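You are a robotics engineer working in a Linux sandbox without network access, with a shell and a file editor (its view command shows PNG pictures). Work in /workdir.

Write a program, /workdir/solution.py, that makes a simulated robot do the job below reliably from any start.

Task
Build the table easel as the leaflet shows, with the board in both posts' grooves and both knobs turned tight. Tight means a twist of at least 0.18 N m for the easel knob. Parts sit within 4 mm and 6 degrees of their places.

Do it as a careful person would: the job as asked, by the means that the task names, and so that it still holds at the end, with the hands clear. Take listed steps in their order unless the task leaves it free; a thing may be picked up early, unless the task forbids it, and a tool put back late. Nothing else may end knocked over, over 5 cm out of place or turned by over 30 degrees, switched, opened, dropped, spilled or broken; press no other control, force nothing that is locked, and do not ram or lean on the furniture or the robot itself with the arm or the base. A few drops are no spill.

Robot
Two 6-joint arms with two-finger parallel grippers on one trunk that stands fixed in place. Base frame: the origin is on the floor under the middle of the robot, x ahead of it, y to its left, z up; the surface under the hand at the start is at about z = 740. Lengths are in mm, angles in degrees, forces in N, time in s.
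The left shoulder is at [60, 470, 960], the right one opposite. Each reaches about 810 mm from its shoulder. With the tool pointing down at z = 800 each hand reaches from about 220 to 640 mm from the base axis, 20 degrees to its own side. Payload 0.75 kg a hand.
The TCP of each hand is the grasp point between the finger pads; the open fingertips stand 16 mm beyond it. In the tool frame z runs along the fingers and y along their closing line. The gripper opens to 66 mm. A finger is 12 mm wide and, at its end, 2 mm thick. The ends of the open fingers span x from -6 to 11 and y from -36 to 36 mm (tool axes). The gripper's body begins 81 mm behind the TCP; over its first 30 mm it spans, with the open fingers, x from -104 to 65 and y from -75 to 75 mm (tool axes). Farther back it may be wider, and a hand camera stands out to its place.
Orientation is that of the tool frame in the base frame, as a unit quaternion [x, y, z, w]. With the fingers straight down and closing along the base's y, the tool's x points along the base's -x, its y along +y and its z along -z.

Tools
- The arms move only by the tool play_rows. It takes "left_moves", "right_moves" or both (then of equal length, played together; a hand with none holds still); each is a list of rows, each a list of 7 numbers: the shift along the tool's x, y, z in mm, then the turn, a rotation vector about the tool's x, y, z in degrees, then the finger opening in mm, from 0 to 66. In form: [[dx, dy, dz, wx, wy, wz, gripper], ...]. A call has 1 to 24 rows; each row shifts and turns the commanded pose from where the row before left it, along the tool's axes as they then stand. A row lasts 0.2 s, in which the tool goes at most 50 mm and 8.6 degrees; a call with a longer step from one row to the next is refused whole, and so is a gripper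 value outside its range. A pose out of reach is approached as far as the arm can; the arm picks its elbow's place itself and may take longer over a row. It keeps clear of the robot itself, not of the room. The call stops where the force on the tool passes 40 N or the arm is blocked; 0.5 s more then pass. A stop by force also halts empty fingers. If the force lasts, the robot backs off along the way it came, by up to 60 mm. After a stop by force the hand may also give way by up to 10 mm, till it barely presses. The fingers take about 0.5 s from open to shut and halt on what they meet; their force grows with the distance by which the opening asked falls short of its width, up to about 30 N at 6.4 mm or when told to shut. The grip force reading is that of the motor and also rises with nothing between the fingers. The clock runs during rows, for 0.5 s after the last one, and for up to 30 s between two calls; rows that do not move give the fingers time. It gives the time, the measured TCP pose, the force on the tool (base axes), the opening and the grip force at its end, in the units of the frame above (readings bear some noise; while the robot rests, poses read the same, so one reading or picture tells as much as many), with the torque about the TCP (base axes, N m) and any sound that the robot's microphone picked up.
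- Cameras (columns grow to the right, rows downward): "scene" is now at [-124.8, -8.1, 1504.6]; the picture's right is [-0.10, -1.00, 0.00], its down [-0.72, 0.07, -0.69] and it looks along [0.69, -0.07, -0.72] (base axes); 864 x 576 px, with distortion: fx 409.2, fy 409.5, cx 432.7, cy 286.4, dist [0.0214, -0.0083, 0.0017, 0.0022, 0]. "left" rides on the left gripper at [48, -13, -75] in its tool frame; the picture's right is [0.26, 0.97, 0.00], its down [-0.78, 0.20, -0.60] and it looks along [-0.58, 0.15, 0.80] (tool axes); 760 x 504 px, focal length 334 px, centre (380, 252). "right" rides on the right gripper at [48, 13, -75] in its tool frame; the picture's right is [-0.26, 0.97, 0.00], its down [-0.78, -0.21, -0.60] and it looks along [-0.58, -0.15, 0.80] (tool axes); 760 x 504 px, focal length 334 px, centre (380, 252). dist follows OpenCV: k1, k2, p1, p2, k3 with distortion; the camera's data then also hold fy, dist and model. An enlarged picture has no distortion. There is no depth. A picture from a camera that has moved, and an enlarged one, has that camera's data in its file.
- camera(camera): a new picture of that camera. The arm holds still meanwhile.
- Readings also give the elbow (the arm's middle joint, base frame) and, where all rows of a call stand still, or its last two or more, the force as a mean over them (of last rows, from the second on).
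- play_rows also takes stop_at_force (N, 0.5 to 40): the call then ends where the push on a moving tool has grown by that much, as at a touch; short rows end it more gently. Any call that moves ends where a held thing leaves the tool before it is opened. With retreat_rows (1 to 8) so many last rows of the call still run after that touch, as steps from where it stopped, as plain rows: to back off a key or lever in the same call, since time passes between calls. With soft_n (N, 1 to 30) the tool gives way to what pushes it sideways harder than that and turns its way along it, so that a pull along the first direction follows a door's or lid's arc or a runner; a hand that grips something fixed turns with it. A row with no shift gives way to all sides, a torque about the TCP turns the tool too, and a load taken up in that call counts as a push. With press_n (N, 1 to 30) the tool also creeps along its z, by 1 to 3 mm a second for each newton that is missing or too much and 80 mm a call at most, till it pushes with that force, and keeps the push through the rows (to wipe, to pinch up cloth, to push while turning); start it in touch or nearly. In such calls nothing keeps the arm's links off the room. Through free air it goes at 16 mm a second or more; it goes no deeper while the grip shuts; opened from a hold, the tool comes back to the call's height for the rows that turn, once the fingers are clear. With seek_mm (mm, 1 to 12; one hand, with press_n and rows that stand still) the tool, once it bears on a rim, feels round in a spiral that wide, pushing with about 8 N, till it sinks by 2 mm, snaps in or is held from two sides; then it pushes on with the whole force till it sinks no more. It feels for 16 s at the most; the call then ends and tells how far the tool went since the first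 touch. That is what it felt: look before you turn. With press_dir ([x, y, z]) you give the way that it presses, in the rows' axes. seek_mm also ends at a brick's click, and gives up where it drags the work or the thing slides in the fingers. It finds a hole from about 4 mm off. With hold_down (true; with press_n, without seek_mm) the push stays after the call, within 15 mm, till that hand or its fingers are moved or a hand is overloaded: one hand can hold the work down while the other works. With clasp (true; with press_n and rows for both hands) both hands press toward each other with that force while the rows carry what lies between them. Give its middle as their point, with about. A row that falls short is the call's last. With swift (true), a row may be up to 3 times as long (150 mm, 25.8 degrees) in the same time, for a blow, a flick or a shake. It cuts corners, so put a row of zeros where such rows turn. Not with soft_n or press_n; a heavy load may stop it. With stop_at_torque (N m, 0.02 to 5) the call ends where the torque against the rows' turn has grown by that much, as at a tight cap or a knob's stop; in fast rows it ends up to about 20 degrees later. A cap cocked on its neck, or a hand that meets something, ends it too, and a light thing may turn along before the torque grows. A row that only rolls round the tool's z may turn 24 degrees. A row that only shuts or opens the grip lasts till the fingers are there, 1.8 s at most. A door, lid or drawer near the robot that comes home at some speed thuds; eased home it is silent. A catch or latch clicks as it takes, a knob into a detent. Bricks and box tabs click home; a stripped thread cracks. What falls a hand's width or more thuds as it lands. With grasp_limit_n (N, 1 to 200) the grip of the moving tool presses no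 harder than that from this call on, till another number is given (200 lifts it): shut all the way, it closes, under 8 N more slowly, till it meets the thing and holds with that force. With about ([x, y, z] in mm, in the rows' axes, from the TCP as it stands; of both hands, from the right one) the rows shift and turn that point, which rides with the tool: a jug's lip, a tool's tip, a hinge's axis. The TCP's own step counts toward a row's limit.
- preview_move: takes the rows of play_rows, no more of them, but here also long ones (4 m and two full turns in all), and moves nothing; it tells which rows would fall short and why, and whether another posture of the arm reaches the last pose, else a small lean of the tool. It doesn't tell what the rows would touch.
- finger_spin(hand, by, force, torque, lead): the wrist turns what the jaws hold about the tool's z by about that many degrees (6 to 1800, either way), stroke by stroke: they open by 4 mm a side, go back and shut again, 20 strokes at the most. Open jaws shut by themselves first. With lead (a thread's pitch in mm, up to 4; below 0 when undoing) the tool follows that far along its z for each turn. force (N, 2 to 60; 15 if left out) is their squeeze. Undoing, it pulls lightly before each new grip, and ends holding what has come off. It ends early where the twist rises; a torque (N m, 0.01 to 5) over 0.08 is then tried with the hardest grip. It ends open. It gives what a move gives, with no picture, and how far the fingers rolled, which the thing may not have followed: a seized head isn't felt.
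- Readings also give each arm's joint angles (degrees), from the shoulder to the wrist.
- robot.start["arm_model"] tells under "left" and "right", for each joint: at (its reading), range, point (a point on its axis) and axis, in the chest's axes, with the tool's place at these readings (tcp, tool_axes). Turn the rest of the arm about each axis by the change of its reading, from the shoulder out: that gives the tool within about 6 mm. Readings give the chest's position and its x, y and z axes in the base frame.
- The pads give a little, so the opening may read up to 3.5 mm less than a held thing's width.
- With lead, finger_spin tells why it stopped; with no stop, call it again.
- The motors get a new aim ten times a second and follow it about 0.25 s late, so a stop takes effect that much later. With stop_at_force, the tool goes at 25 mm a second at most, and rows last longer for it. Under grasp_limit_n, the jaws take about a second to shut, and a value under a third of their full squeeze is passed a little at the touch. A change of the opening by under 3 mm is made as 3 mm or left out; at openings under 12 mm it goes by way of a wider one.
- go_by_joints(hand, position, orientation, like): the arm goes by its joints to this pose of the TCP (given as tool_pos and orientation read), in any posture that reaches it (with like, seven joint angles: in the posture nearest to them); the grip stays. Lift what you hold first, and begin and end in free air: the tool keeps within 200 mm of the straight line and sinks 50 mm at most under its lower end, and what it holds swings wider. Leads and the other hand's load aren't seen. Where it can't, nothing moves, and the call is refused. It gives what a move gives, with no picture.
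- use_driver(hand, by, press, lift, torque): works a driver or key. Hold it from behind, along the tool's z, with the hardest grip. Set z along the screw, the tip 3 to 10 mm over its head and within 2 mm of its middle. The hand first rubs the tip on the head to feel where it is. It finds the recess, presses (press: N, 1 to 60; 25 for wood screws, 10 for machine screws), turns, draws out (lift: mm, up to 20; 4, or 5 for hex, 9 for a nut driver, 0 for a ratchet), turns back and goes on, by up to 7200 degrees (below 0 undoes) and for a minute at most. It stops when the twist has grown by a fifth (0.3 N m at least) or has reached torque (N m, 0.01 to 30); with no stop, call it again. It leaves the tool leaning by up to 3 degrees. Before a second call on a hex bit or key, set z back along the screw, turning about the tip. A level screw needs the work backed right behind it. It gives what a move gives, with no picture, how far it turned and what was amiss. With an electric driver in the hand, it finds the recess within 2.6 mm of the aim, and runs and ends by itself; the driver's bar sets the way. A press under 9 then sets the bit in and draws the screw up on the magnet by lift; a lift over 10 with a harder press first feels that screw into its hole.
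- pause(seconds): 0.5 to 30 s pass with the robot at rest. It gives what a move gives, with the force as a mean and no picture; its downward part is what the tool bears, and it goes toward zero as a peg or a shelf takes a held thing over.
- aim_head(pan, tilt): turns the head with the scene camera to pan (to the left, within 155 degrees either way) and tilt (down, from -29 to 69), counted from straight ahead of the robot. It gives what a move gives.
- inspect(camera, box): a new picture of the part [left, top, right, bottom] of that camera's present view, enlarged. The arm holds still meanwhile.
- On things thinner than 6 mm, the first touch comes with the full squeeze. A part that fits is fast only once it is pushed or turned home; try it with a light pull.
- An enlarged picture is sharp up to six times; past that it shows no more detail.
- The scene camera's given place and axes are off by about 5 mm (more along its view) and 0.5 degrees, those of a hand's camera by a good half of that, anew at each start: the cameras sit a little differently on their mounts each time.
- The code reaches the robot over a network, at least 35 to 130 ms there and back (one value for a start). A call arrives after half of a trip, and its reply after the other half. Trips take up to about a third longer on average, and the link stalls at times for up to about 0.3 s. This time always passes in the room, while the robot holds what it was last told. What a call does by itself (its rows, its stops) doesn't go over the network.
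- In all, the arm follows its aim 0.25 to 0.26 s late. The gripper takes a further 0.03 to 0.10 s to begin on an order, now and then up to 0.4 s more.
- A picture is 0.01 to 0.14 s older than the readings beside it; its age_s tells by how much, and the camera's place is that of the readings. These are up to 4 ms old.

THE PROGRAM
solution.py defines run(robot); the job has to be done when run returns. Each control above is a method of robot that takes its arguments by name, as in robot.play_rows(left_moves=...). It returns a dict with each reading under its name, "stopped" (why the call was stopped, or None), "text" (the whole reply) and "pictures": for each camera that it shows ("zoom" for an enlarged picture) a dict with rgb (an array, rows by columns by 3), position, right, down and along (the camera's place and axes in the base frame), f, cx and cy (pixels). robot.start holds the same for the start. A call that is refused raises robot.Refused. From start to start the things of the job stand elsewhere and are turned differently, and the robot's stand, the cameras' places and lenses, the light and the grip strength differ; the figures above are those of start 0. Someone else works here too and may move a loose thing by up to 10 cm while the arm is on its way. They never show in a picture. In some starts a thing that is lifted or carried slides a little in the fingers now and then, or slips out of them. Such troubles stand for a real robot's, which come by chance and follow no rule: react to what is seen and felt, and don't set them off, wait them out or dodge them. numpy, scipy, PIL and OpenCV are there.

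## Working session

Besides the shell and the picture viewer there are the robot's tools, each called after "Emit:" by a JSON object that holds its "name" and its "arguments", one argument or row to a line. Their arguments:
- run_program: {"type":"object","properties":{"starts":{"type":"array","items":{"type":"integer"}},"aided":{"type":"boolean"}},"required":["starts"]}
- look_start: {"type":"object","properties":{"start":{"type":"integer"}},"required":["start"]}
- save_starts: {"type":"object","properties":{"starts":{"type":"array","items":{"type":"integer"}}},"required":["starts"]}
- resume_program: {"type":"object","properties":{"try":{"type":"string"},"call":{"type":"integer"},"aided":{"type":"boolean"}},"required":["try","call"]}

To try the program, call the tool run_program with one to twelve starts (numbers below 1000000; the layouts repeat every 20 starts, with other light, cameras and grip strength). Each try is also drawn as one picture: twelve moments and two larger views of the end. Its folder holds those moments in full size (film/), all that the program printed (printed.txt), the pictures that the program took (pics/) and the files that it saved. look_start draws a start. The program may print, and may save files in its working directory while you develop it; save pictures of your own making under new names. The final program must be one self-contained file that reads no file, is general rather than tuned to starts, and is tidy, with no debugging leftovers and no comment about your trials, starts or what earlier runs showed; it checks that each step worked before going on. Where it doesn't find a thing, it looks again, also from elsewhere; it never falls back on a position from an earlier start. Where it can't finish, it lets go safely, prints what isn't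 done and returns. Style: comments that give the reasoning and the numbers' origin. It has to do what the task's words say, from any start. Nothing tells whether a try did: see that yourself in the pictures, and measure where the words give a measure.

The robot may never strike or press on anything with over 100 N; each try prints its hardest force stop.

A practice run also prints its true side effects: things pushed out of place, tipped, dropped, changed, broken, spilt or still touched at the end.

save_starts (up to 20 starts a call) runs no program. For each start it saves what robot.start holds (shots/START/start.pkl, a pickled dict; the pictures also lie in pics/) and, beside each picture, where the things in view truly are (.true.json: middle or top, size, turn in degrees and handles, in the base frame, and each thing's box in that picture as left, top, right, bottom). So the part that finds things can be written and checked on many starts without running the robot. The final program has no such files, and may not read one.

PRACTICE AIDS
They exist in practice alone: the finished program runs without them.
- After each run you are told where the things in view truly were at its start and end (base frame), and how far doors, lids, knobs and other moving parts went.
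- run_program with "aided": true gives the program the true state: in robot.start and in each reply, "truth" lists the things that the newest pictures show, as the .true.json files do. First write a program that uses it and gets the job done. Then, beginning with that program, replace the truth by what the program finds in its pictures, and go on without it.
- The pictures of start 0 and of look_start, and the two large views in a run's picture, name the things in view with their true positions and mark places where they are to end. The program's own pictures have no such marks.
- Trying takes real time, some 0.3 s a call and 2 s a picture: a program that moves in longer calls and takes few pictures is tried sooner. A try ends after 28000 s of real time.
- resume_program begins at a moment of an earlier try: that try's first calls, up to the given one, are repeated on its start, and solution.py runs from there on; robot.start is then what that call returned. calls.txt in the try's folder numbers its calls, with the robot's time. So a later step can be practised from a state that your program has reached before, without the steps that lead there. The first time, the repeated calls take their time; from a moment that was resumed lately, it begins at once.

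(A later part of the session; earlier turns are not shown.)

Emit:
{"name": "run_program", "arguments": {
  "starts": [60,62,63,64,65,68,69,70,71,73,77,78],
  "aided": true
}}

```text
start 60: the program ran to its end; ended at 2479 s after 1380 calls; force stops 0; side effects: none; picture: runs/022_start60/film.png
truly, at the start (base frame, mm): easel base middle [418.0, -96.0, 755.0], turned -93.0 degrees; roll fork middle [348.0, 205.0, 750.0], turned -91.0 degrees; grooved post middle [462.0, -314.0, 755.0], turned -51.0 degrees; water cup middle [355.0, 338.0, 771.0], turned -95.0 degrees; roll fork middle [342.0, 137.0, 750.0], turned -98.0 degrees; grooved post middle [462.0, -368.0, 755.0], turned -51.0 degrees; water cup middle [349.0, 266.0, 771.0], turned -95.0 degrees; easel board middle [501.0, 225.0, 758.0], turned -95.0 degrees; easel rail middle [462.0, -426.0, 750.0], turned 1.0 degrees; paper roll middle [458.0, -504.0, 767.0], turned 1.0 degrees; easel knob middle [309.0, -349.0, 754.0], turned 91.0 degrees; easel knob middle [310.0, -429.0, 754.0], turned 91.0 degrees; easel tray middle [441.0, 230.0, 748.0], turned -95.0 degrees; easel tray middle [432.0, -418.0, 752.0], turned -89.0 degrees
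truly, at the end (base frame, mm): easel base middle [345.0, -60.0, 755.0], turned -90.0 degrees; roll fork middle [398.0, -152.0, 782.0], turned 180.0 degrees; grooved post middle [462.0, -314.0, 755.0], turned 86.0 degrees; water cup middle [355.0, 338.0, 771.0], turned -95.0 degrees; roll fork middle [400.0, 32.0, 782.0], turned 180.0 degrees; grooved post middle [465.0, -367.0, 755.0], turned 90.0 degrees; water cup middle [378.0, 274.0, 771.0], turned -96.0 degrees; easel board middle [501.0, 225.0, 758.0], turned -95.0 degrees; easel rail middle [462.0, -426.0, 750.0], turned 1.0 degrees; paper roll middle [400.0, -60.0, 803.0], turned 90.0 degrees; easel knob middle [309.0, -349.0, 754.0], turned 91.0 degrees; easel knob middle [310.0, -429.0, 754.0], turned 91.0 degrees; easel tray middle [432.0, -418.0, 752.0], turned -89.0 degrees
Not done: left post, right post, board, rail, left knob, right knob, right cup, left cup. Last trouble: the post doesn't go in.
calls 1331 wall 4707 s

start 62: the program ran to its end; ended at 1683 s after 1098 calls; force stops 0; side effects: none; picture: runs/022_start62/film.png
truly, at the start (base frame, mm): easel base middle [425.0, -73.0, 755.0], turned -86.0 degrees; roll fork middle [367.0, 220.0, 750.0], turned -86.0 degrees; grooved post middle [471.0, -256.0, 755.0], turned -59.0 degrees; water cup middle [364.0, 353.0, 771.0], turned -90.0 degrees; roll fork middle [366.0, 152.0, 750.0], turned -93.0 degrees; grooved post middle [471.0, -310.0, 755.0], turned -59.0 degrees; water cup middle [363.0, 281.0, 771.0], turned -90.0 degrees; easel board middle [518.0, 251.0, 758.0], turned -90.0 degrees; easel rail middle [470.0, -368.0, 750.0], turned 0.0 degrees; paper roll middle [465.0, -446.0, 767.0], turned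 0.0 degrees; easel knob middle [318.0, -290.0, 754.0], turned 90.0 degrees; easel knob middle [306.0, -447.0, 754.0], turned 152.0 degrees; easel tray middle [458.0, 252.0, 748.0], turned -90.0 degrees; easel tray middle [440.0, -360.0, 752.0], turned -90.0 degrees
truly, at the end (base frame, mm): easel base middle [349.0, -26.0, 755.0], turned -90.0 degrees; grooved post middle [350.0, 74.0, 849.0], turned -90.0 degrees; water cup middle [296.0, -107.0, 775.0], turned 113.0 degrees; grooved post middle [349.0, -126.0, 849.0], turned 89.0 degrees; water cup middle [297.0, 56.0, 775.0], turned 136.0 degrees; easel board middle [349.0, -25.0, 848.0], turned 90.0 degrees; easel rail middle [350.0, -27.0, 934.0], turned -90.0 degrees; easel knob middle [350.0, 74.0, 950.0], turned -43.0 degrees; easel knob middle [349.0, -126.0, 950.0], turned -33.0 degrees; easel tray middle [440.0, -360.0, 752.0], turned -90.0 degrees
The easel is built.
calls 1090 wall 3627 s

start 63: the program ran to its end; ended at 1622 s after 1032 calls; force stops 0; side effects: none; picture: runs/022_start63/film.png
truly, at the start (base frame, mm): easel base middle [393.0, -9.0, 755.0], turned 80.0 degrees; roll fork middle [362.0, 300.0, 750.0], turned -86.0 degrees; grooved post middle [487.0, -226.0, 755.0], turned -65.0 degrees; water cup middle [359.0, 433.0, 771.0], turned -90.0 degrees; roll fork middle [361.0, 232.0, 750.0], turned -93.0 degrees; grooved post middle [482.0, -280.0, 755.0], turned -65.0 degrees; water cup middle [358.0, 361.0, 771.0], turned -90.0 degrees; easel board middle [513.0, 332.0, 758.0], turned -90.0 degrees; easel rail middle [475.0, -337.0, 750.0], turned -6.0 degrees; paper roll middle [463.0, -414.0, 767.0], turned -6.0 degrees; easel knob middle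 [331.0, -245.0, 754.0], turned 84.0 degrees; easel knob middle [301.0, -400.0, 754.0], turned -180.0 degrees; easel tray middle [453.0, 332.0, 748.0], turned -90.0 degrees
truly, at the end (base frame, mm): easel base middle [347.0, -2.0, 755.0], turned -89.0 degrees; grooved post middle [349.0, -102.0, 849.0], turned 90.0 degrees; water cup middle [292.0, 80.0, 775.0], turned 87.0 degrees; grooved post middle [344.0, 98.0, 849.0], turned -89.0 degrees; water cup middle [295.0, -84.0, 775.0], turned 105.0 degrees; easel board middle [346.0, -1.0, 848.0], turned 91.0 degrees; easel rail middle [347.0, -2.0, 934.0], turned -88.0 degrees; easel knob middle [349.0, -102.0, 950.0], turned 48.0 degrees; easel knob middle [344.0, 98.0, 950.0], turned 71.0 degrees; easel tray middle [448.0, 334.0, 748.0], turned -91.0 degrees; easel tray middle [446.0, -326.0, 752.0], turned -96.0 degrees
The easel is built.
calls 1024 wall 3290 s

start 64: the program ran to its end; ended at 1381 s after 869 calls; force stops 0; side effects: none; picture: runs/022_start64/film.png
truly, at the start (base frame, mm): easel base middle [447.0, -61.0, 755.0], turned -100.0 degrees; roll fork middle [343.0, 240.0, 750.0], turned -84.0 degrees; grooved post middle [479.0, -258.0, 755.0], turned -53.0 degrees; water cup middle [335.0, 373.0, 771.0], turned -88.0 degrees; roll fork middle [346.0, 172.0, 750.0], turned -91.0 degrees; grooved post middle [478.0, -312.0, 755.0], turned -53.0 degrees; water cup middle [337.0, 301.0, 771.0], turned -88.0 degrees; easel board middle [493.0, 278.0, 758.0], turned -88.0 degrees; easel rail middle [476.0, -370.0, 750.0], turned -1.0 degrees; paper roll middle [470.0, -448.0, 767.0], turned -1.0 degrees; easel knob middle [323.0, -298.0, 754.0], turned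 -161.0 degrees; easel knob middle [324.0, -369.0, 754.0], turned 89.0 degrees; easel tray middle [433.0, 276.0, 748.0], turned -88.0 degrees; easel tray middle [446.0, -361.0, 752.0], turned -91.0 degrees
truly, at the end (base frame, mm): easel base middle [348.0, -4.0, 755.0], turned -90.0 degrees; grooved post middle [347.0, 96.0, 849.0], turned -90.0 degrees; water cup middle [294.0, 77.0, 775.0], turned 115.0 degrees; grooved post middle [349.0, -104.0, 849.0], turned 90.0 degrees; water cup middle [296.0, -87.0, 775.0], turned 121.0 degrees; easel board middle [348.0, -3.0, 848.0], turned 90.0 degrees; easel rail middle [348.0, -5.0, 934.0], turned 90.0 degrees; easel knob middle [347.0, 96.0, 950.0], turned 78.0 degrees; easel knob middle [349.0, -104.0, 950.0], turned 171.0 degrees; easel tray middle [446.0, -361.0, 752.0], turned -91.0 degrees; easel tray middle [426.0, 277.0, 748.0], turned -89.0 degrees
The easel is built.
calls 861 wall 2898 s

start 65: the program ran to its end; ended at 1707 s after 1095 calls; force stops 0; side effects: none; picture: runs/022_start65/film.png
truly, at the start (base frame, mm): easel base middle [379.0, -62.0, 755.0], turned -88.0 degrees; roll fork middle [351.0, 236.0, 750.0], turned -89.0 degrees; grooved post middle [472.0, -258.0, 755.0], turned -61.0 degrees; water cup middle [353.0, 369.0, 771.0], turned -93.0 degrees; roll fork middle [348.0, 168.0, 750.0], turned -96.0 degrees; grooved post middle [471.0, -312.0, 755.0], turned -61.0 degrees; water cup middle [350.0, 297.0, 771.0], turned -93.0 degrees; easel board middle [504.0, 262.0, 758.0], turned -93.0 degrees; easel rail middle [469.0, -370.0, 750.0], turned -1.0 degrees; paper roll middle [462.0, -448.0, 767.0], turned -1.0 degrees; easel knob middle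 [318.0, -289.0, 754.0], turned 89.0 degrees; easel knob middle [301.0, -455.0, 754.0], turned -79.0 degrees; easel tray middle [439.0, -361.0, 752.0], turned -91.0 degrees; easel tray middle [444.0, 265.0, 748.0], turned -93.0 degrees; leaflet middle [788.0, -17.0, 873.0], turned -91.0 degrees
truly, at the end (base frame, mm): easel base middle [348.0, -20.0, 755.0], turned -90.0 degrees; grooved post middle [349.0, 80.0, 849.0], turned -91.0 degrees; water cup middle [296.0, 63.0, 775.0], turned 107.0 degrees; grooved post middle [347.0, -119.0, 849.0], turned 89.0 degrees; water cup middle [294.0, -101.0, 775.0], turned 131.0 degrees; easel board middle [348.0, -19.0, 848.0], turned 89.0 degrees; easel rail middle [348.0, -20.0, 934.0], turned -91.0 degrees; easel knob middle [347.0, -119.0, 950.0], turned 75.0 degrees; easel knob middle [349.0, 80.0, 950.0], turned -163.0 degrees; easel tray middle [439.0, -361.0, 752.0], turned -91.0 degrees; easel tray middle [434.0, 266.0, 748.0], turned -93.0 degrees
The easel is built.
calls 1087 wall 3633 s

start 68: the program ran to its end; ended at 1297 s after 812 calls; force stops 0; side effects: none; picture: runs/022_start68/film.png
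truly, at the start (base frame, mm): easel base middle [453.0, 44.0, 755.0], turned -168.0 degrees; roll fork middle [346.0, 347.0, 750.0], turned -81.0 degrees; grooved post middle [479.0, -163.0, 755.0], turned -61.0 degrees; water cup middle [331.0, 479.0, 771.0], turned -85.0 degrees; roll fork middle [353.0, 279.0, 750.0], turned -88.0 degrees; grooved post middle [476.0, -217.0, 755.0], turned -61.0 degrees; water cup middle [337.0, 407.0, 771.0], turned -85.0 degrees; easel board middle [494.0, 393.0, 758.0], turned -85.0 degrees; easel rail middle [476.0, -289.0, 750.0], turned 168.0 degrees; paper roll middle [463.0, -353.0, 767.0], turned -3.0 degrees; easel knob middle [325.0, -189.0, 754.0], turned 87.0 degrees; easel knob middle [316.0, -321.0, 754.0], turned -36.0 degrees; easel tray middle [434.0, 388.0, 748.0], turned -85.0 degrees; easel tray middle [443.0, -266.0, 752.0], turned -93.0 degrees
truly, at the end (base frame, mm): easel base middle [341.0, 23.0, 755.0], turned -89.0 degrees; grooved post middle [342.0, -77.0, 849.0], turned 90.0 degrees; water cup middle [287.0, 104.0, 775.0], turned 72.0 degrees; grooved post middle [340.0, 123.0, 849.0], turned -90.0 degrees; water cup middle [288.0, -60.0, 775.0], turned 94.0 degrees; easel board middle [340.0, 24.0, 848.0], turned 91.0 degrees; easel rail middle [341.0, 22.0, 934.0], turned -89.0 degrees; easel knob middle [342.0, -77.0, 950.0], turned -62.0 degrees; easel knob middle [339.0, 123.0, 950.0], turned -163.0 degrees; easel tray middle [430.0, 386.0, 748.0], turned -85.0 degrees; easel tray middle [443.0, -266.0, 752.0], turned -93.0 degrees
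The easel is built.
calls 805 wall 2792 s

start 69: the program ran to its end; ended at 1449 s after 930 calls; force stops 0; side effects: none; picture: runs/022_start69/film.png
truly, at the start (base frame, mm): easel base middle [476.0, -2.0, 755.0], turned -93.0 degrees; roll fork middle [404.0, 288.0, 750.0], turned -77.0 degrees; grooved post middle [521.0, -206.0, 755.0], turned -60.0 degrees; water cup middle [378.0, 419.0, 771.0], turned -81.0 degrees; roll fork middle [415.0, 221.0, 750.0], turned -84.0 degrees; grooved post middle [521.0, -260.0, 755.0], turned -60.0 degrees; water cup middle [390.0, 348.0, 771.0], turned -81.0 degrees; easel board middle [547.0, 345.0, 758.0], turned -81.0 degrees; easel rail middle [520.0, -318.0, 750.0], turned 0.0 degrees; paper roll middle [515.0, -396.0, 767.0], turned 0.0 degrees; easel knob middle [368.0, -240.0, 754.0], turned 90.0 degrees; easel knob middle [368.0, -424.0, 754.0], turned -92.0 degrees; easel tray middle [488.0, 335.0, 748.0], turned -81.0 degrees; easel tray middle [490.0, -310.0, 752.0], turned -90.0 degrees
truly, at the end (base frame, mm): easel base middle [380.0, 3.0, 755.0], turned -91.0 degrees; grooved post middle [379.0, -97.0, 849.0], turned 89.0 degrees; water cup middle [329.0, 85.0, 775.0], turned 143.0 degrees; grooved post middle [382.0, 103.0, 849.0], turned -90.0 degrees; water cup middle [327.0, -79.0, 775.0], turned 147.0 degrees; easel board middle [380.0, 4.0, 848.0], turned 89.0 degrees; easel rail middle [381.0, 2.0, 934.0], turned 89.0 degrees; easel knob middle [382.0, 103.0, 950.0], turned 19.0 degrees; easel knob middle [379.0, -97.0, 950.0], turned 134.0 degrees; easel tray middle [481.0, 335.0, 748.0], turned -81.0 degrees; easel tray middle [490.0, -310.0, 752.0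], turned -90.0 degrees
The easel is built.
calls 923 wall 3022 s

start 70: the program ran to its end; ended at 1428 s after 929 calls; force stops 0; side effects: none; picture: runs/022_start70/film.png
truly, at the start (base frame, mm): easel base middle [502.0, -8.0, 755.0], turned 13.0 degrees; roll fork middle [409.0, 270.0, 750.0], turned -81.0 degrees; grooved post middle [525.0, -213.0, 755.0], turned -52.0 degrees; water cup middle [393.0, 402.0, 771.0], turned -85.0 degrees; roll fork middle [415.0, 202.0, 750.0], turned -88.0 degrees; grooved post middle [524.0, -267.0, 755.0], turned -52.0 degrees; water cup middle [400.0, 330.0, 771.0], turned -85.0 degrees; easel board middle [556.0, 316.0, 758.0], turned -85.0 degrees; easel rail middle [523.0, -325.0, 750.0], turned 0.0 degrees; paper roll middle [517.0, -403.0, 767.0], turned 0.0 degrees; easel knob middle [372.0, -246.0, 754.0], turned 90.0 degrees; easel knob middle [371.0, -326.0, 754.0], turned 90.0 degrees; easel tray middle [497.0, 311.0, 748.0], turned -85.0 degrees; easel tray middle [493.0, -317.0, 752.0], turned -90.0 degrees
truly, at the end (base frame, mm): easel base middle [401.0, 12.0, 755.0], turned -90.0 degrees; grooved post middle [401.0, -88.0, 849.0], turned 89.0 degrees; water cup middle [348.0, 93.0, 775.0], turned 145.0 degrees; grooved post middle [401.0, 112.0, 849.0], turned -90.0 degrees; water cup middle [348.0, -71.0, 775.0], turned 98.0 degrees; easel board middle [401.0, 12.0, 848.0], turned 90.0 degrees; easel rail middle [402.0, 12.0, 934.0], turned 90.0 degrees; easel knob middle [401.0, -88.0, 950.0], turned -160.0 degrees; easel knob middle [401.0, 112.0, 950.0], turned 108.0 degrees; easel tray middle [493.0, -317.0, 752.0], turned -90.0 degrees
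The easel is built.
calls 920 wall 3089 s

start 71: the program ran to its end; ended at 1328 s after 849 calls; force stops 0; side effects: none; picture: runs/022_start71/film.png
truly, at the start (base frame, mm): easel base middle [437.0, -60.0, 755.0], turned -89.0 degrees; roll fork middle [347.0, 216.0, 750.0], turned -90.0 degrees; grooved post middle [471.0, -256.0, 755.0], turned -60.0 degrees; water cup middle [352.0, 348.0, 771.0], turned -94.0 degrees; roll fork middle [343.0, 148.0, 750.0], turned -97.0 degrees; grooved post middle [471.0, -310.0, 755.0], turned -60.0 degrees; water cup middle [347.0, 277.0, 771.0], turned -94.0 degrees; easel board middle [500.0, 238.0, 758.0], turned -94.0 degrees; easel rail middle [470.0, -368.0, 750.0], turned 0.0 degrees; paper roll middle [465.0, -446.0, 767.0], turned 0.0 degrees; easel knob middle [318.0, -290.0, 754.0], turned 90.0 degrees; easel knob middle [303.0, -452.0, 754.0], turned 116.0 degrees; easel tray middle [440.0, 242.0, 748.0], turned -94.0 degrees; easel tray middle [440.0, -360.0, 752.0], turned -90.0 degrees
truly, at the end (base frame, mm): easel base middle [346.0, -48.0, 755.0], turned -90.0 degrees; grooved post middle [345.0, 52.0, 849.0], turned -90.0 degrees; water cup middle [294.0, -131.0, 775.0], turned -7.0 degrees; grooved post middle [347.0, -148.0, 849.0], turned 90.0 degrees; water cup middle [293.0, 34.0, 775.0], turned 125.0 degrees; easel board middle [346.0, -47.0, 848.0], turned 91.0 degrees; easel rail middle [347.0, -48.0, 934.0], turned -89.0 degrees; easel knob middle [345.0, 52.0, 950.0], turned -163.0 degrees; easel knob middle [347.0, -148.0, 950.0], turned 41.0 degrees; easel tray middle [440.0, -360.0, 752.0], turned -90.0 degrees
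The easel is built.
calls 842 wall 2773 s

start 73: the program ran to its end; ended at 613 s after 442 calls; force stops 0; side effects: none; picture: runs/022_start73/film.png
truly, at the start (base frame, mm): easel base middle [445.0, -27.0, 755.0], turned 9.0 degrees; roll fork middle [352.0, 228.0, 750.0], turned -80.0 degrees; grooved post middle [466.0, -266.0, 755.0], turned -54.0 degrees; water cup middle [334.0, 360.0, 771.0], turned -84.0 degrees; roll fork middle [359.0, 161.0, 750.0], turned -87.0 degrees; grooved post middle [463.0, -320.0, 755.0], turned -54.0 degrees; water cup middle [341.0, 288.0, 771.0], turned -84.0 degrees; easel board middle [498.0, 277.0, 758.0], turned -84.0 degrees; easel rail middle [460.0, -378.0, 750.0], turned -3.0 degrees; paper roll middle [451.0, -456.0, 767.0], turned -3.0 degrees; easel knob middle [312.0, -293.0, 754.0], turned 87.0 degrees; easel knob middle [308.0, -373.0, 754.0], turned 87.0 degrees; easel tray middle [439.0, 270.0, 748.0], turned -84.0 degrees; easel tray middle [430.0, -369.0, 752.0], turned -93.0 degrees
truly, at the end (base frame, mm): easel base middle [339.0, -22.0, 755.0], turned -89.0 degrees; roll fork middle [394.0, -113.0, 782.0], turned -179.0 degrees; grooved post middle [338.0, 78.0, 849.0], turned -89.0 degrees; water cup middle [325.0, 313.0, 771.0], turned -74.0 degrees; roll fork middle [392.0, 70.0, 782.0], turned -179.0 degrees; grooved post middle [340.0, -122.0, 849.0], turned 91.0 degrees; water cup middle [341.0, 272.0, 771.0], turned -75.0 degrees; easel board middle [260.0, 476.0, 742.0], turned 7.0 degrees; easel rail middle [460.0, -378.0, 750.0], turned -3.0 degrees; paper roll middle [392.0, -21.0, 803.0], turned -89.0 degrees; easel knob middle [312.0, -293.0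, 754.0], turned 87.0 degrees; easel knob middle [308.0, -373.0, 754.0], turned 87.0 degrees; easel tray middle [430.0, -369.0, 752.0], turned -93.0 degrees; easel tray middle [437.0, 270.0, 748.0], turned -84.0 degrees
Not done: board, rail, left knob, right knob, right cup, left cup. Last trouble: the left hand can't bring the board there as it holds it.
calls 434 wall 1274 s

start 77: the program ran to its end; ended at 1605 s after 1065 calls; force stops 0; side effects: none; picture: runs/022_start77/film.png
truly, at the start (base frame, mm): easel base middle [462.0, 83.0, 755.0], turned -93.0 degrees; roll fork middle [360.0, 391.0, 750.0], turned -90.0 degrees; grooved post middle [480.0, -107.0, 755.0], turned -57.0 degrees; water cup middle [367.0, 523.0, 771.0], turned -94.0 degrees; roll fork middle [355.0, 323.0, 750.0], turned -97.0 degrees; grooved post middle [479.0, -161.0, 755.0], turned -57.0 degrees; water cup middle [361.0, 451.0, 771.0], turned -94.0 degrees; easel board middle [513.0, 411.0, 758.0], turned -94.0 degrees; easel rail middle [478.0, -219.0, 750.0], turned -1.0 degrees; paper roll middle [472.0, -297.0, 767.0], turned -1.0 degrees; easel knob middle [326.0, -139.0, 754.0], turned 89.0 degrees; easel knob middle [313.0, -268.0, 754.0], turned -129.0 degrees; easel tray middle [454.0, 416.0, 748.0], turned -94.0 degrees; easel tray middle [448.0, -210.0, 752.0], turned -91.0 degrees
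truly, at the end (base frame, mm): easel base middle [357.0, 69.0, 755.0], turned -90.0 degrees; grooved post middle [357.0, -31.0, 849.0], turned 90.0 degrees; water cup middle [303.0, 150.0, 775.0], turned 85.0 degrees; grooved post middle [356.0, 169.0, 849.0], turned -90.0 degrees; water cup middle [304.0, -14.0, 775.0], turned 105.0 degrees; easel board middle [356.0, 70.0, 848.0], turned 90.0 degrees; easel rail middle [357.0, 68.0, 934.0], turned 90.0 degrees; easel knob middle [356.0, 169.0, 950.0], turned -11.0 degrees; easel knob middle [357.0, -31.0, 950.0], turned 79.0 degrees; easel tray middle [454.0, 416.0, 748.0], turned -94.0 degrees
The easel is built.
calls 1052 wall 3322 s

start 78: the program ran to its end; ended at 353 s after 247 calls; force stops 0; side effects: none; picture: runs/022_start78/film.png
truly, at the start (base frame, mm): easel base middle [443.0, -53.0, 755.0], turned 176.0 degrees; roll fork middle [403.0, 268.0, 750.0], turned -84.0 degrees; grooved post middle [529.0, -204.0, 755.0], turned -48.0 degrees; water cup middle [393.0, 400.0, 771.0], turned -88.0 degrees; roll fork middle [406.0, 200.0, 750.0], turned -91.0 degrees; grooved post middle [529.0, -258.0, 755.0], turned -48.0 degrees; water cup middle [396.0, 328.0, 771.0], turned -88.0 degrees; easel board middle [552.0, 306.0, 758.0], turned -88.0 degrees; easel rail middle [529.0, -316.0, 750.0], turned 1.0 degrees; paper roll middle [525.0, -394.0, 767.0], turned 1.0 degrees; easel knob middle [376.0, -239.0, 754.0], turned 91.0 degrees; easel knob middle [367.0, -288.0, 754.0], turned 176.0 degrees; easel tray middle [492.0, 304.0, 748.0], turned -88.0 degrees; easel tray middle [499.0, -308.0, 752.0], turned -89.0 degrees
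truly, at the end (base frame, mm): easel base middle [402.0, -4.0, 755.0], turned -90.0 degrees; roll fork middle [456.0, -96.0, 782.0], turned -180.0 degrees; grooved post middle [529.0, -204.0, 755.0], turned 78.0 degrees; water cup middle [393.0, 400.0, 771.0], turned -88.0 degrees; roll fork middle [456.0, 88.0, 782.0], turned -180.0 degrees; grooved post middle [529.0, -258.0, 755.0], turned -84.0 degrees; water cup middle [396.0, 328.0, 771.0], turned -88.0 degrees; easel board middle [552.0, 306.0, 758.0], turned -88.0 degrees; easel rail middle [529.0, -315.0, 750.0], turned 0.0 degrees; paper roll middle [510.0, -316.0, 779.0], turned 36.0 degrees; easel knob middle [376.0, -239.0, 754.0], turned 91.0 degrees; easel knob middle [367.0, -288.0, 754.0], turned 176.0 degrees
Not done: paper roll, left post, right post, board, rail, left knob, right knob, right cup, left cup. Last trouble: the roll isn't where it was expected.
calls 244 wall 687 s
```

```bash
cd /workdir; python3 dev/brief.py 022_start60 022_start73 022_start78 | sed 's/<[0-9]* spun[^>]*> *//g' | cut -c1-700
```

```text
== 022_start60
{RELOC left 832 0.68 [-1.29 -1.17 -2.45  0.58  0.17 -0.59]}
[64] base [344.7 -63.9] -89.9 wanted [344.2 -64.8] -89.9
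[67] right fork -> right fork 10.2 left: {RELOC left 6 0.6 [ 2.39  1.08  0.84  0.79 -0.38  0.49]} {RELOC left -128 0.48 [ 4.23 -1.01 -7.04 -2.62  2.69 -2.56]} L11 s-0 END 0.2/-0.2 1° {cup F} <106 lost cup [350.29 261.5  770.82] False> <108 found cup [376.75 269.78 771.  ] [-0.  0.  1.]>
[108] left fork -> left fork 6.4 left: L12 s8 s8 p7 p2 END 0.6/-0.3 1°
[153] paper roll -> paper roll 2.1 right: S16 p14 s1 END 1.4/0.4 0°
[192] left post -> left post 4.7 right: L22 p22 L22 p22 S22 p22 L22 p22 L22 p22 S22 p22 L22 p22 L24 S25 L27 <315 TROUBLE advance the post doesn't go in >
[325] put down -> tray: S3 s0 END 0.8/-0.1 0°
[346] left post -> left post 4.9 right: L22 p22 L22 p22 S23 p23 L22 p22 L22 p22 S23 p22 L21 p21 L21 p21 S22 p22 L21 p21 <481 TROUBLE advance the post doesn't go in >
[490] put down -> tray: S3 s0 END 0.7/-0.1 1°
[507] left post -> left post 5.0 right: L21 p21 L21 p21 S22 p22 L23 p23 L22 p22 S21 p21 L23 p23 L24 S25 L26 <638 TROUBLE advance the post doesn't go in >
[648] put down -> tray: S2 s0 END 0.4/0.4 1°
[669] left post -> left post 6.1 right: L22 p22 L21 p21 S22 p22 L21 p21 L22 p22 S22 p22 L21 p21 L22 p22 S22 p22 L22 p21 <798 TROUBLE advance the post doesn't go in > L22 p21 L22 p21 S22 p22 L22 p21 <853 TROUBLE advance the right arm doesn't reach along its way > L22 p22 L22 p22 S23 p23 L22 p22 L22 p22 S22 p22 L22 p22 L22 p22 S23 p22 L22 p21 <974 TROUBLE advance the post doesn't go in >
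[983] put down -> tray: S3 s0 END 0.4/-0.2 0°
[1001] left post -> left post 5.1 right: L22 p22 L22 p22 S23 p23 L23 p23 L23 p23 S23 p23 L22 p22 L23 p23 S23 p23 L23 p23 <1132 TROUBLE advance the post doesn't go in >
[1141] put down -> tray: S2 s0 END 0.5/-0.2 0° {fork T}
[1162] left post -> left post 6.2 right: L22 p22 L22 p21 S22 p22 L22 p21 L22 p22 S22 p22 L22 p22 L22 p22 S22 p22 L22 p22 <1300 TROUBLE advance the post doesn't go in > S3 s1 END 0.5/0.2 0°
== 022_start73
{RELOC left 1335 0.72 [-1.95 -0.17 -2.49  0.74  0.32 -0.49]}
[78] base [333.6 -17.6] -89.2 wanted [333.1 -19.7] -89.9
[81] right fork -> right fork 7.7 left: L10 s0 END 0.4/-0.1 0° {fork T}
[121] left fork -> left fork 6.0 left: L20 p20 u20 p16 s-0 END 0.3/-0.3 0° {fork T} {fork T}
[170] paper roll -> paper roll 2.2 right: S16 p16 u13 s0 END 0.5/0.6 0°
[214] left post -> left post 6.4 right: {post T} <219 TROUBLE advance the post isn't where it was expected > {roll T} {post T}
[225] left post -> left post 7.7 right: L11 s0 END 0.2/0.5 0° {roll T} {fork T}
[266] right post -> socket 7.3 right: L11 s1 END 0.1/0.3 1° {roll T} {fork T}
[307] right post -> right post 1.4 right: L11 s0 END 0.3/1.1 0°
[345] board -> board 16.3 left: <365 TROUBLE advance the left hand can't bring the board there as it holds it >
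[372] put down -> board: <372 TROUBLE advance the left hand can't bring the board there as it holds it > {fork T}
[378] put down -> board: <378 TROUBLE advance the left hand can't bring the board there as it holds it >
[384] put down -> board: <384 TROUBLE advance the left hand can't bring the board there as it holds it >
[389] put down -> board: <389 TROUBLE advance the left hand can't bring the board there as it holds it > {roll T} {fork T}
[397] put down -> board: <397 TROUBLE advance the left hand can't bring the board there as it holds it >
[402] put down -> board: <402 TROUBLE advance the left hand can't bring the board there as it holds it > {fork T}
[409] put down -> board: <409 TROUBLE advance the left hand can't bring the board there as it holds it > {fork T} {board F} <424 lost board [276.96 520.41 846.01] False> {cup F} <425 lost cup [326.92 363.76 771.04] False> {cup T} <433 found board [253.11 480.32 742.  ] [-0. -1.  0.]> <434 found cup [318.62 317.08 771.  ] [ 0. -0.  1.]>
== 022_start78
[77] base [411.7  -0.0] -89.6 wanted [411.0   0.  ] -89.9
[80] right fork -> right fork 10.0 left: L15 s-0 END 0.4/-0.3 1°
[116] left fork -> left fork 5.6 left: L12 s0 END 0.3/-0.2 0°
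[154] paper roll -> paper roll 4.0 right: <168 STOPPED go_by_joints stopped (right hand): the held thing left the tool; the commanded pose is now the measured one> <168 TROUBLE advance the right arm was stopped: stopped (right hand): the held thing left the tool; the commanded pose is now the measured one > {roll F free} <177 lost roll [ 535.49 -388.05  766.04] False> {rail T} <180 found roll [ 530.57 -316.58  766.9 ] [-1.  0.  0.]>
[180] paper roll -> paper roll 4.0 right: {roll F} <185 TROUBLE advance the roll isn't where it was expected > {roll T}
[190] paper roll -> paper roll 4.4 right: {roll F} <195 TROUBLE advance the roll isn't where it was expected >
[199] paper roll -> paper roll 5.2 right: {roll F} <204 TROUBLE advance the roll isn't where it was expected >
[208] paper roll -> paper roll 6.9 right: {roll F} <213 TROUBLE advance the roll isn't where it was expected >
[217] paper roll -> paper roll 4.0 right: {roll F} <222 TROUBLE advance the roll isn't where it was expected >
[226] paper roll -> paper roll 5.1 right: {roll F} <231 TROUBLE advance the roll isn't where it was expected >
[235] paper roll -> paper roll 4.9 right: {roll F} <240 TROUBLE advance the roll isn't where it was expected >
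```

```bash
cd /workdir; python3 dev/brief.py 022_start6[2-9] 022_start7[017] 2>/dev/null | head -1; for r in 62 63 64 65 68 69 70 71 77; do python3 dev/brief.py 022_start$r | sed 's/<[0-9]* spun[^>]*> *//g; s/\[[0-9. ]*\]>/>/g' | grep -v "^\[[0-9]*\] base" | sed 's/^\(\[[0-9]*\]\) [a-z ]* -> /\1 /' | cut -c1-330; done
```

```text
== 022_start6[2-9]
== 022_start62
[67] right fork 9.2 left: L13 s-0 END 0.2/-0.1 1°
[102] left fork 6.2 left: L14 s0 END 0.1/0.2 1°
[140] paper roll 2.4 right: S16 p16 u11 s-0 END 0.7/0.3 0°
[182] left post 4.4 right: L19 p16 s4 s2 p0 END 0.4/0.1 0°
[232] socket 6.8 right: L14 s0 END 0.6/0.7 2°
[272] right post 1.2 right: L12 s1 END 0.1/0.0 0°
[310] board 20.3 left: {RELOC left 16 0.97 [ 8.8   0.11 -1.6  -0.24  0.47  0.45]} S152 s127 s102 s77 s54 s30 s6 s1 END 0.9/0.5 0°
[374] rail 4.9 right: S18 p15 s2 s2 p2 END 0.7/1.0 2°
[420] left knob 3.8 right: S0 p0 END 0.3/0.0 1° {post T} <553 TIGHT 2 0.9 6.04 > {post T}
[557] right knob 0.1 right: {rail T} S3 p3 {rail T} S4 p4 {rail T} <599 TROUBLE advance the rail isn't where it was expected > {post T} <610 TROUBLE advance the post isn't where it was expected > S3 p3 S3 p3 S3 p3 S3 p3 S3 p3 S3 p3 S3 p3 S3 p3 S3 p3 S3 p3 <741 TROUBLE advance the knob doesn't go in >
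[747] tray: S3 s-0 END 0.6/-0.1 0°
[768] right knob 0.4 right: {post T} S4 p4 S4 p4 S4 p4 S3 p4 S4 p4 S4 p4 S3 p3 S1 p-0 END 2.0/-0.4 0° {post T} {post T} <995 TIGHT 2 -0.1 6.04 > {post T} {post T}
[1000] right cup 8.5 left: S20 p18 s0 END 0.2/0.2 0° {post T}
[1043] left cup 4.1 left: S19 p17 s-0 END 0.4/0.1 0° {post T} {post T}
  LEAN [  1.02   0.08 164.71] [100.05  -0.23 169.9 ] [-99.22  -0.65 170.27] {post T}
== 022_start63
[113] right fork 8.3 left: L12 s0 END 0.2/-0.1 0°
[151] left fork 7.8 left: L10 s-0 END 0.3/-0.1 0°
[190] paper roll 2.3 right: S17 p15 u13 s1 END 1.1/0.5 0° {fork T}
[233] left post 4.6 right: L22 p22 L12 s0 END 0.1/0.1 0°
[284] socket 7.0 right: L21 p21 L10 s-1 END 0.3/0.3 0° {fork T}
[335] right post 1.3 right: L8 s0 END 0.2/1.3 1° {fork T}
[375] board 18.3 left: S156 p153 s127 s101 s77 s53 s29 s6 s1 END 0.6/0.7 0°
[444] rail 6.7 right: S22 p21 S21 p17 s3 s3 p2 s3 END 4.8/1.1 2°
[510] left knob 4.1 right: S4 p4 {post F} S4 p4 S4 p4 S4 p4 {post T} S4 p4 S4 p4 S4 p4 S3 p0 END 1.7/0.0 0° <737 TIGHT 2 0.7 6.05 > {post T} {post T}
[741] right knob 0.1 right: S3 p0 END 0.6/-0.6 0° {post T} <885 TIGHT 2 -0.1 6.07 > {post T}
[889] right cup 8.7 left: S23 p22 S22 p22 S22 p23 S21 p21 u16 s-0 END 0.1/0.2 0° {post T} {post T}
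[977] left cup 5.0 left: S20 p20 u12 s0 END 0.2/0.3 0° {post T} {post T}
  LEAN [  0.69  -1.1  164.8 ] [100.27  -1.47 169.89] [-98.98  -1.23 170.26]
== 022_start64
[70] right fork 8.3 left: L22 p22 L11 s0 END 0.2/-0.1 0°
[116] left fork 6.7 left: L21 p21 L21 p21 u16 s-0 END 0.2/-0.2 0°
[171] paper roll 2.4 right: S16 p16 u14 p13 s1 END 0.5/0.4 0°
[214] left post 4.7 right: L13 s0 END 0.1/-0.3 0° {fork T}
[254] socket 7.3 right: L22 p22 L12 s-0 END 0.2/-0.4 1° {fork T}
[308] right post 1.3 right: L11 s0 END 0.2/-0.2 1° {fork T}
[351] board 18.2 left: S154 p152 s125 s102 s79 s57 s35 s14 s2 s1 END 1.1/0.5 0° {cup T}
[422] rail 6.0 right: S20 p18 s3 s2 p2 END 1.6/1.0 2° {post T}
[469] left knob 3.8 right: S2 p0 END 0.8/-0.1 0° {post T} <598 TIGHT 2 1.0 6.05 >
[600] right knob 0.1 right: {post T} S3 p3 S3 p3 S2 p0 END 0.8/-0.5 0° {post T} <770 TIGHT 2 -0.5 6.06 >
[773] right cup 9.1 left: S19 p19 s-1 END 0.2/0.1 0° {post T}
[816] left cup 4.4 left: S19 p18 s-0 END 0.5/0.1 1°
  LEAN [  1.03  -0.08 164.54] [100.1   -0.34 169.68] [-99.57  -0.88 170.23]
== 022_start65
[65] right fork 8.9 left: L22 p22 L21 p21 S21 p20 u20 p15 s0 END 0.2/-0.4 1°
[128] left fork 6.9 left: {RELOC left 37 0.62 [-0.44  1.7   0.65 -1.02  0.34 -0.32]} {fork F} <133 TROUBLE advance the fork isn't where it was expected > {fork F} <138 lost fork [346.72 166.41 749.55] False> <140 found fork [346.09 224.95 750.  ] [-0. -1. -0.]>
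[140] left fork 5.7 left: L21 p21 L21 p21 S20 p16 s0 END 0.1/0.2 0°
[209] paper roll 2.5 right: S14 p12 s0 END 0.9/0.2 0°
[248] left post 4.7 right: L15 s-0 END 0.1/0.6 0°
[285] socket 7.8 right: L12 s-0 END 0.0/-0.1 0°
[325] right post 1.3 right: L9 s2 s2 p2 s2 END 0.1/0.1 0°
[371] board 19.0 left: S158 p157 S156 p153 s127 s104 s80 s59 s38 s16 s0 END 1.0/-0.8 1° {cup T} {cup T}
[453] rail 5.4 right: S21 p19 s0 END 0.4/0.4 2°
[495] left knob 3.6 right: {post T} S3 p-1 END 0.1/-1.0 0° <632 TIGHT 2 0.1 6.05 > {post T}
[636] right knob 0.2 right: S3 p3 S3 p3 S3 p3 S3 p3 S2 p2 u3 p3 u3 p3 S3 p3 S3 p3 S3 p3 S3 p3 S3 p3 <796 TROUBLE advance the knob doesn't go in > {post T} S3 p3 S3 p3 S3 p3 S4 p4 S1 p-0 END 1.6/-0.6 1° <997 TIGHT 2 -0.8 6.08 >
[1000] right cup 11.3 left: S20 p19 s0 END 0.7/0.1 0° {post T}
[1042] left cup 4.3 left: S18 p17 s-0 END 0.2/0.3 0° {post T}
  LEAN [  0.76   0.3  164.79] [ 99.79   0.43 169.94] [-99.72  -0.62 170.26] {post T}
== 022_start68
[82] right fork 6.9 left: L20 p20 u20 p20 u19 p16 s-0 END 0.1/-0.3 1°
[128] left fork 7.2 left: L13 s-0 END 0.3/-0.0 0°
[166] paper roll 3.3 right: S13 p13 s0 END 1.1/0.3 0°
[205] left post 4.2 right: L22 p22 L11 s-0 END 0.1/-0.2 0°
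[255] socket 7.0 right: L13 s2 s-1 END 0.1/-0.3 0°
[292] right post 1.2 right: L12 s0 END 0.2/-0.3 0° {post T}
[334] board 16.8 left: S153 p152 s127 s102 s78 s54 s29 s5 s1 END 0.9/0.9 0°
[403] rail 5.9 right: S17 s2 s2 END 0.5/0.7 2°
[443] left knob 4.4 right: S4 p0 END 1.0/-0.1 0° <571 TIGHT 2 1.0 6.05 >
[574] right knob 0.0 right: S2 p0 END 0.3/-1.1 0° {post T} <715 TIGHT 2 -0.3 6.02 > {post T}
[719] right cup 5.6 left: S19 p18 s-1 END 0.3/-0.1 0° {post T}
[762] left cup 4.3 left: S19 p19 s-1 END 0.4/0.2 0° {post T} {post T}
  LEAN [  1.04  -0.22 164.35] [ 99.93   0.03 169.45] [-99.08  -0.96 170.19] {cup T}
== 022_start69
{RELOC right 1736 0.82 [ 10.31 -12.86   1.17   1.3   -0.67  -1.73]}
[70] right fork 8.4 left: L8 s0 END 0.5/0.1 1° {post T}
[107] left fork 7.0 left: L9 s-0 END 0.3/-0.1 0°
[144] paper roll 4.3 right: {RELOC right 184 0.73 [-0.58  1.57 -0.13  1.47  0.41 -0.64]} {RELOC right 207 0.99 [-1.23  1.22  1.86  0.51  0.28 -0.1 ]} S17 p15 s3 s3 p2 END 3.0/0.4 0° {fork T}
[190] left post 7.4 right: L16 s-0 END 0.1/0.2 0°
[230] socket 8.7 right: L21 p21 L21 p21 S17 p10 s-0 END 0.6/-0.1 0° {fork T}
[295] right post 1.4 right: L13 s1 END 0.1/-0.2 0°
[335] board 17.5 left: S158 p152 s124 s98 s72 s50 s29 s8 s-0 END 1.2/0.3 0° {cup T} {cup T}
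[403] rail 6.5 right: S21 p17 s1 END 1.0/0.6 2°
[442] left knob 4.6 right: S6 S2 p-0 END 0.4/-0.6 1° <592 TIGHT 2 -0.1 6.04 >
[595] right knob 0.2 right: S5 p4 S4 p4 S4 p4 S4 p4 S4 p4 S4 p4 S4 p4 S2 p-0 END 1.3/-0.5 0° <830 TIGHT 2 -0.3 6.05 >
[833] right cup 5.8 left: S20 p20 u15 s-0 END 0.1/0.1 0°
[878] left cup 4.2 left: {RELOC left 103 0.9 [ 0.61 -0.58  3.57  0.3   2.38  0.53]} S19 p17 s1 END 0.3/0.5 0°
  LEAN [  0.67  -0.3  164.63] [ 99.51  -0.35 169.69] [-99.88  -0.52 169.84]
== 022_start70
<60 STOPPED play_rows stopped in row 6 (left hand): the held thing left the tool; the commanded pose is now the measured one>
[108] right fork 9.3 left: L16 s1 END 0.3/-0.1 1°
[143] left fork 5.9 left: L14 s0 END 0.3/-0.2 0°
[181] paper roll 4.1 right: S15 p12 s1 END 0.9/0.1 0°
[221] left post 7.6 right: L9 s0 END 0.2/0.6 1°
[259] socket 8.2 right: {RELOC right -174 0.46 [  3.5  -13.98 -24.14  -4.82   0.96  -1.64]} {post F} <264 TROUBLE advance the post isn't where it was expected > {post F} <269 lost post [ 526.2  -224.66  754.75] False> <271 found post [ 511.62 -282.72  755.  ] [ 1.  0. -0.]>
[271] socket 7.9 right: L9 s1 END 0.1/0.9 1°
[310] right post 2.3 right: L9 s1 END 0.3/0.8 0° {fork T}
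[345] board 20.7 left: {RELOC left 38 1.0 [ 8.79  0.49 -0.86  0.1   0.45  0.38]} S157 p156 u150 s125 s103 s83 s64 s41 s21 s3 s3 p4 s3 p4 END 2.2/0.7 1° {cup T} {cup T}
[428] rail 8.9 right: S24 p20 u15 s3 s3 p2 s3 p3 END 2.3/1.8 1°
[482] left knob 4.7 right: S0 p0 END 0.1/-0.8 1° <628 TIGHT 2 0.2 6.05 >
[630] right knob 0.1 right: S1 p-1 END 0.9/-0.7 1° <774 TIGHT 2 -0.2 6.05 > {post T} {post T}
[778] right cup 4.5 left: S20 p20 u20 p20 u20 p20 S20 p19 u19 p19 u17 p17 S20 p20 u18 p17 u14 s0 END 0.2/0.1 0° {post T}
[874] left cup 3.5 left: S20 p20 u13 s-0 END 0.2/0.2 0° {post T}
  LEAN [ -0.38   0.58 164.77] [-100.19    0.06  169.78] [100.32  -0.2  170.18]
== 022_start71
{RELOC left 379 0.63 [-0.02 -1.72 -1.83 -0.3   0.64 -0.3 ]}
[67] right fork 9.6 left: L9 s-0 END 0.4/-0.1 1° {fork T}
[107] left fork 6.3 left: L12 s-0 END 0.4/-0.4 1° {fork T} {fork T}
[147] paper roll 2.1 right: S19 p17 S16 p14 s0 END 0.8/0.5 0°
[200] left post 4.6 right: {post T} L11 s0 END 0.2/0.2 0° {fork T}
[245] socket 7.8 right: {post F} <250 TROUBLE advance the post isn't where it was expected > {post F} <255 lost post [ 459.75 -321.72  755.16] False> {fork T} <258 found post [ 488.61 -263.01  755.  ] [ 1.  0. -0.]>
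[258] socket 7.6 right: {RELOC right 234 0.91 [-1.97  1.25 -1.62 -1.17  0.78  0.18]} L21 p21 L22 p22 S20 p17 s-1 END 0.1/0.3 0° {fork T}
[318] right post 1.4 right: L9 s0 END 0.1/0.0 0° {fork T}
[357] board 22.6 left: {RELOC left 26 1.0 [ 6.69 -7.73 12.28 -1.43 -0.85 -1.4 ]} S156 p153 s126 s99 s76 s50 s27 s5 s1 END 1.5/0.4 0° {cup T} {cup T}
[426] rail 4.7 right: S21 p18 s2 s1 END 1.0/0.8 2° {post T}
[470] left knob 2.2 right: S1 p-1 END 0.3/-0.5 0° {post T} <615 TIGHT 2 0.2 6.04 >
[618] right knob 0.5 right: S2 p0 END 0.4/-0.4 0° {post T} <752 TIGHT 2 0.7 6.09 >
[755] right cup 9.0 left: S21 p20 u18 p16 s-0 END 0.8/0.1 1° {post T}
[798] left cup 4.3 left: S20 p20 u13 s-0 END 0.4/0.6 0°
  LEAN [  0.28   0.56 164.66] [ 99.95  -0.34 170.4 ] [-99.31  -0.34 169.99]
== 022_start77
[70] right fork 6.5 left: L10 s-0 END 0.6/-0.5 1°
[108] left fork 7.4 left: L15 s10 s9 p9 {RELOC left 341 1.0 [-5.89 10.68  0.67 -2.29 -0.04 -1.3 ]} {fork T} <144 TROUBLE advance the fork isn't where it was expected > {fork T}
[154] tray: S2 s0 END 1.1/-0.3 1°
[177] left fork 9.3 left: {RELOC left 465 0.9 [ 2.67 -2.45 -1.55  0.99 -0.67  0.38]} L14 s-0 END 0.3/-0.0 0°
[215] paper roll 6.1 right: S18 p17 u12 s1 END 1.5/0.4 0°
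[258] left post 9.2 right: L22 p22 L22 p22 S21 p21 L10 s0 END 0.2/0.2 0°
[334] socket 8.8 right: L9 s-0 END 0.1/-0.2 0° {fork T}
[373] right post 1.3 right: L23 p23 L23 p23 S20 p15 s1 s1 p2 END 0.1/0.4 0° {post T} {fork T}
[444] board 13.7 left: S154 p153 s129 s105 s80 s56 s32 s8 s1 END 1.5/0.4 0°
[512] rail 8.7 right: S19 p12 s1 s2 END 0.8/0.8 2°
[556] left knob 5.5 right: S4 p5 S5 p5 S5 p4 S4 p5 S1 p0 END 0.4/0.3 1° <752 TIGHT 2 0.8 6.06 > {post T}
[756] right knob 0.6 right: S3 p3 S1 p-0 END 0.3/-0.3 0° <932 TIGHT 2 -0.2 6.08 > {post T}
[936] right cup 4.1 left: S20 p20 u18 p18 u19 p19 S22 p20 u15 s-0 END 0.1/0.4 0° {board T}
[1002] left cup 4.0 left: S21 p21 S18 p17 s-0 END 0.3/0.1 0°
  LEAN [  0.36   1.15 164.47] [ 99.36   0.81 170.14] [-99.71   0.58 170.36]
```

```bash
cd /workdir; cat dev/tr.py; python3 dev/tr.py 022_start60 base,post 260 | cut -c1-200 | tail -40; grep -n "^\[\(19[2-9]\|2[0-4][0-9]\)\]" runs/022_start60/notes.txt | cut -d: -f2- | cut -c1-200 | head -70
```

```text
"""tr.py RUN [kinds]: changes of truth in an aided run"""
exec(open('/workdir/dev/lib.py').read())
L=readlog('runs/'+sys.argv[1]); kinds=sys.argv[2].split(','); hi=int(sys.argv[3]) if len(sys.argv)>3 else 9999; seen=[]
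for i,(n,k,r) in enumerate(L[:hi]):
    if 'truth' in r and r.get('pictures'):
        T=r['truth']; T=T['things'] if isinstance(T,dict) else T
        for t in T:
            k=t['name'].split()[-1]; v=np.r_[t['centre'],t['yaw'],t.get('tilt',0)]
            if k in kinds and not any(a==k and np.abs(b-v).max()<3 for a,b in seen): seen.append((k,v)); print(i,round(r.get('time_s',0)),k,v.astype(int))
0 0 base [418 -96 755 -93   0]
0 0 post [ 462 -314  755  -51   90]
0 0 post [ 462 -368  755  -51   90]
62 0 base [344 -60 755 -90   0]
165 0 post [ 462 -314  755   77   90]
165 0 post [ 462 -368  755   77   90]
204 0 post [ 462 -314  755   80   90]
204 0 post [ 463 -368  789 -164   89]
212 0 post [329   4 940 -93 175]
214 0 post [345  38 860 -90 179]
217 0 post [327  55 854 -92 160]
238 0 post [345  38 854 -90 180]
245 0 post [346  42 858 -89 179]
[192]       fit   | | 0.91
[192] CHECKPOINT
[192] PLAN left post -> left post 4.7 right [  0.   0. 148.] [ 16.  17. 121.   2.  40.  22.] [  46.   36.  106.  -47.  -65. -148.]
[197]       fit   | [ 0.13  0.3  -0.29 -0.15 -0.21 -0.07] | 0.92 0.92
[200]       fit   | [ 0.06  0.03  0.19 -0.04 -0.04 -0.03] | 0.93 0.93
[201] at grasp [ 0.69  0.12  0.66  0.08 -0.17 -0.15]
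[202] closed 21.1 22
[205]       fit   | [-0.04  0.17  0.05 -0.08 -0.   -0.03] | 0.94 0.95
[205] lifted 21.1 [ 0.85  0.07  0.36 -0.23  0.37 -0.07]
[206] REFUSED go_by_joints it found no way there; nothing moved
[206] REFUSED go_by_joints it found no way there; nothing moved
[207] REFUSED go_by_joints it found no way there; nothing moved
[209] REFUSED go_by_joints it found no way there; nothing moved
[215]       fit   | [ 0.65 -0.05 -2.88 -0.44 -0.42 -0.28] | 0.96 0.97
[215]    seen [ 1.29 -2.5  33.32] [-0.58 -0.49 -0.05]
[218]       fit   | [-0.15 -0.34 -0.51 -0.25 -0.09 -0.02] | 0.93 0.96
[218]    seen [ 1.94 -3.4  31.29] [-14.02 -14.08   0.44]
[219]       nudge [-0.05  0.4  -0.32  0.    0.    0.  ] miss [ 0.01  0.01  0.12 -0.14  0.08  0.16]
[220]       nudge [ 0.    0.   -0.19  0.    0.    0.  ] miss [-0.01 -0.07  0.06 -0.14 -0.08  0.16]
[220]    leaning [-1.  1.] 20 [-0.8  -0.04  0.25]
[222]    pushed 0 [ 1.58  5.53 21.99]
[223]    pressed [ 1.48  5.85 21.99]
[226]       fit   | [-0.29  0.23 -0.05 -0.22 -0.06 -0.03] | 0.94 0.98
[226]    seen [ 1.17 -2.81 33.7 ] [-1.87 -0.41 -0.08]
[229]       fit   | [-0.18 -0.11 -0.3  -0.11 -0.06 -0.05] | 0.94 0.98
[229]    seen [ 2.53 -2.8  34.47] [-14.06 -14.     0.42]
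[230]       nudge [ 0.    0.74 -0.37  0.    0.    0.  ] miss [ 0.   -0.01  0.05 -0.25  0.05 -0.02]
[230]    leaning [-1.  1.] 20 [-0.48 -0.4  -0.5 ]
[232]    pushed 1 [ 1.41  7.14 22.38]
[233]    pressed [ 1.25  7.61 22.35]
[236]       fit   | [-0.07 -0.06  0.08 -0.31 -0.12 -0.03] | 0.88 0.98
[236]    seen [ 0.98 -3.05 30.65] [-2.07 -0.73 -0.18]
[239]       fit   | [-0.16 -0.11 -0.03 -0.07 -0.05 -0.02] | 0.88 0.98
[239]    seen [ 0.52 -1.66 27.38] [-0.27 -0.02 -0.18]
[240]       nudge [ 0.15  0.56 -0.47  0.    0.    0.  ] miss [-0.12 -0.14  0.04 -0.43 -0.05  0.14]
[241]       nudge [ 0.    0.18 -0.18  0.    0.    0.  ] miss [-0.   -0.14  0.   -0.13  0.01  0.16]
[241]    settled [-0.08 -0.08 25.63]
[242]       nudge [ 0.    0.95 -0.5   0.    0.    0.  ] miss [-0.02  0.06 -0.4  -0.06 -0.42  0.02]
[242]    pushed 2 [ 1.09  2.5  22.08]
[243]    pressed [ 1.3   2.93 21.96]
[246]       fit   | [-0.07  0.12  0.05 -0.05 -0.01 -0.03] | 0.87 0.97
[246]    seen [ 0.92  0.98 31.48] [-0.71  0.15  0.27]
[249]       fit   | [-0.3   0.05  0.28 -0.11 -0.04  0.01] | 0.95 0.98
[249]    seen [ 1.33 -2.53 33.65] [-14.19 -14.08   0.9 ]
```

```bash
cd /workdir; python3 dev/fits.py 022_start60 208 214
```

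```text
205 rail 0.97 post 0.86 post 0.92 finger 0.67 finger 0.91 base 1.00 knob 1.00 knob 1.00
205 rail 0.97 post 0.86 post 0.92 finger 0.67 finger 0.91 base 1.00 knob 1.00 knob 1.00
```

```bash
cd /workdir; python3 dev/fits.py 022_start60 215 239
```

```text
215 base 0.96 board 0.97 post 0.90 cup 0.81 cup 0.86 finger 0.86 finger 0.96 roll 0.95 fork 0.94
239 base 0.92 post 0.88 cup 0.82 finger 0.84 finger 0.95 board 1.00 roll 0.91 fork 0.91
```

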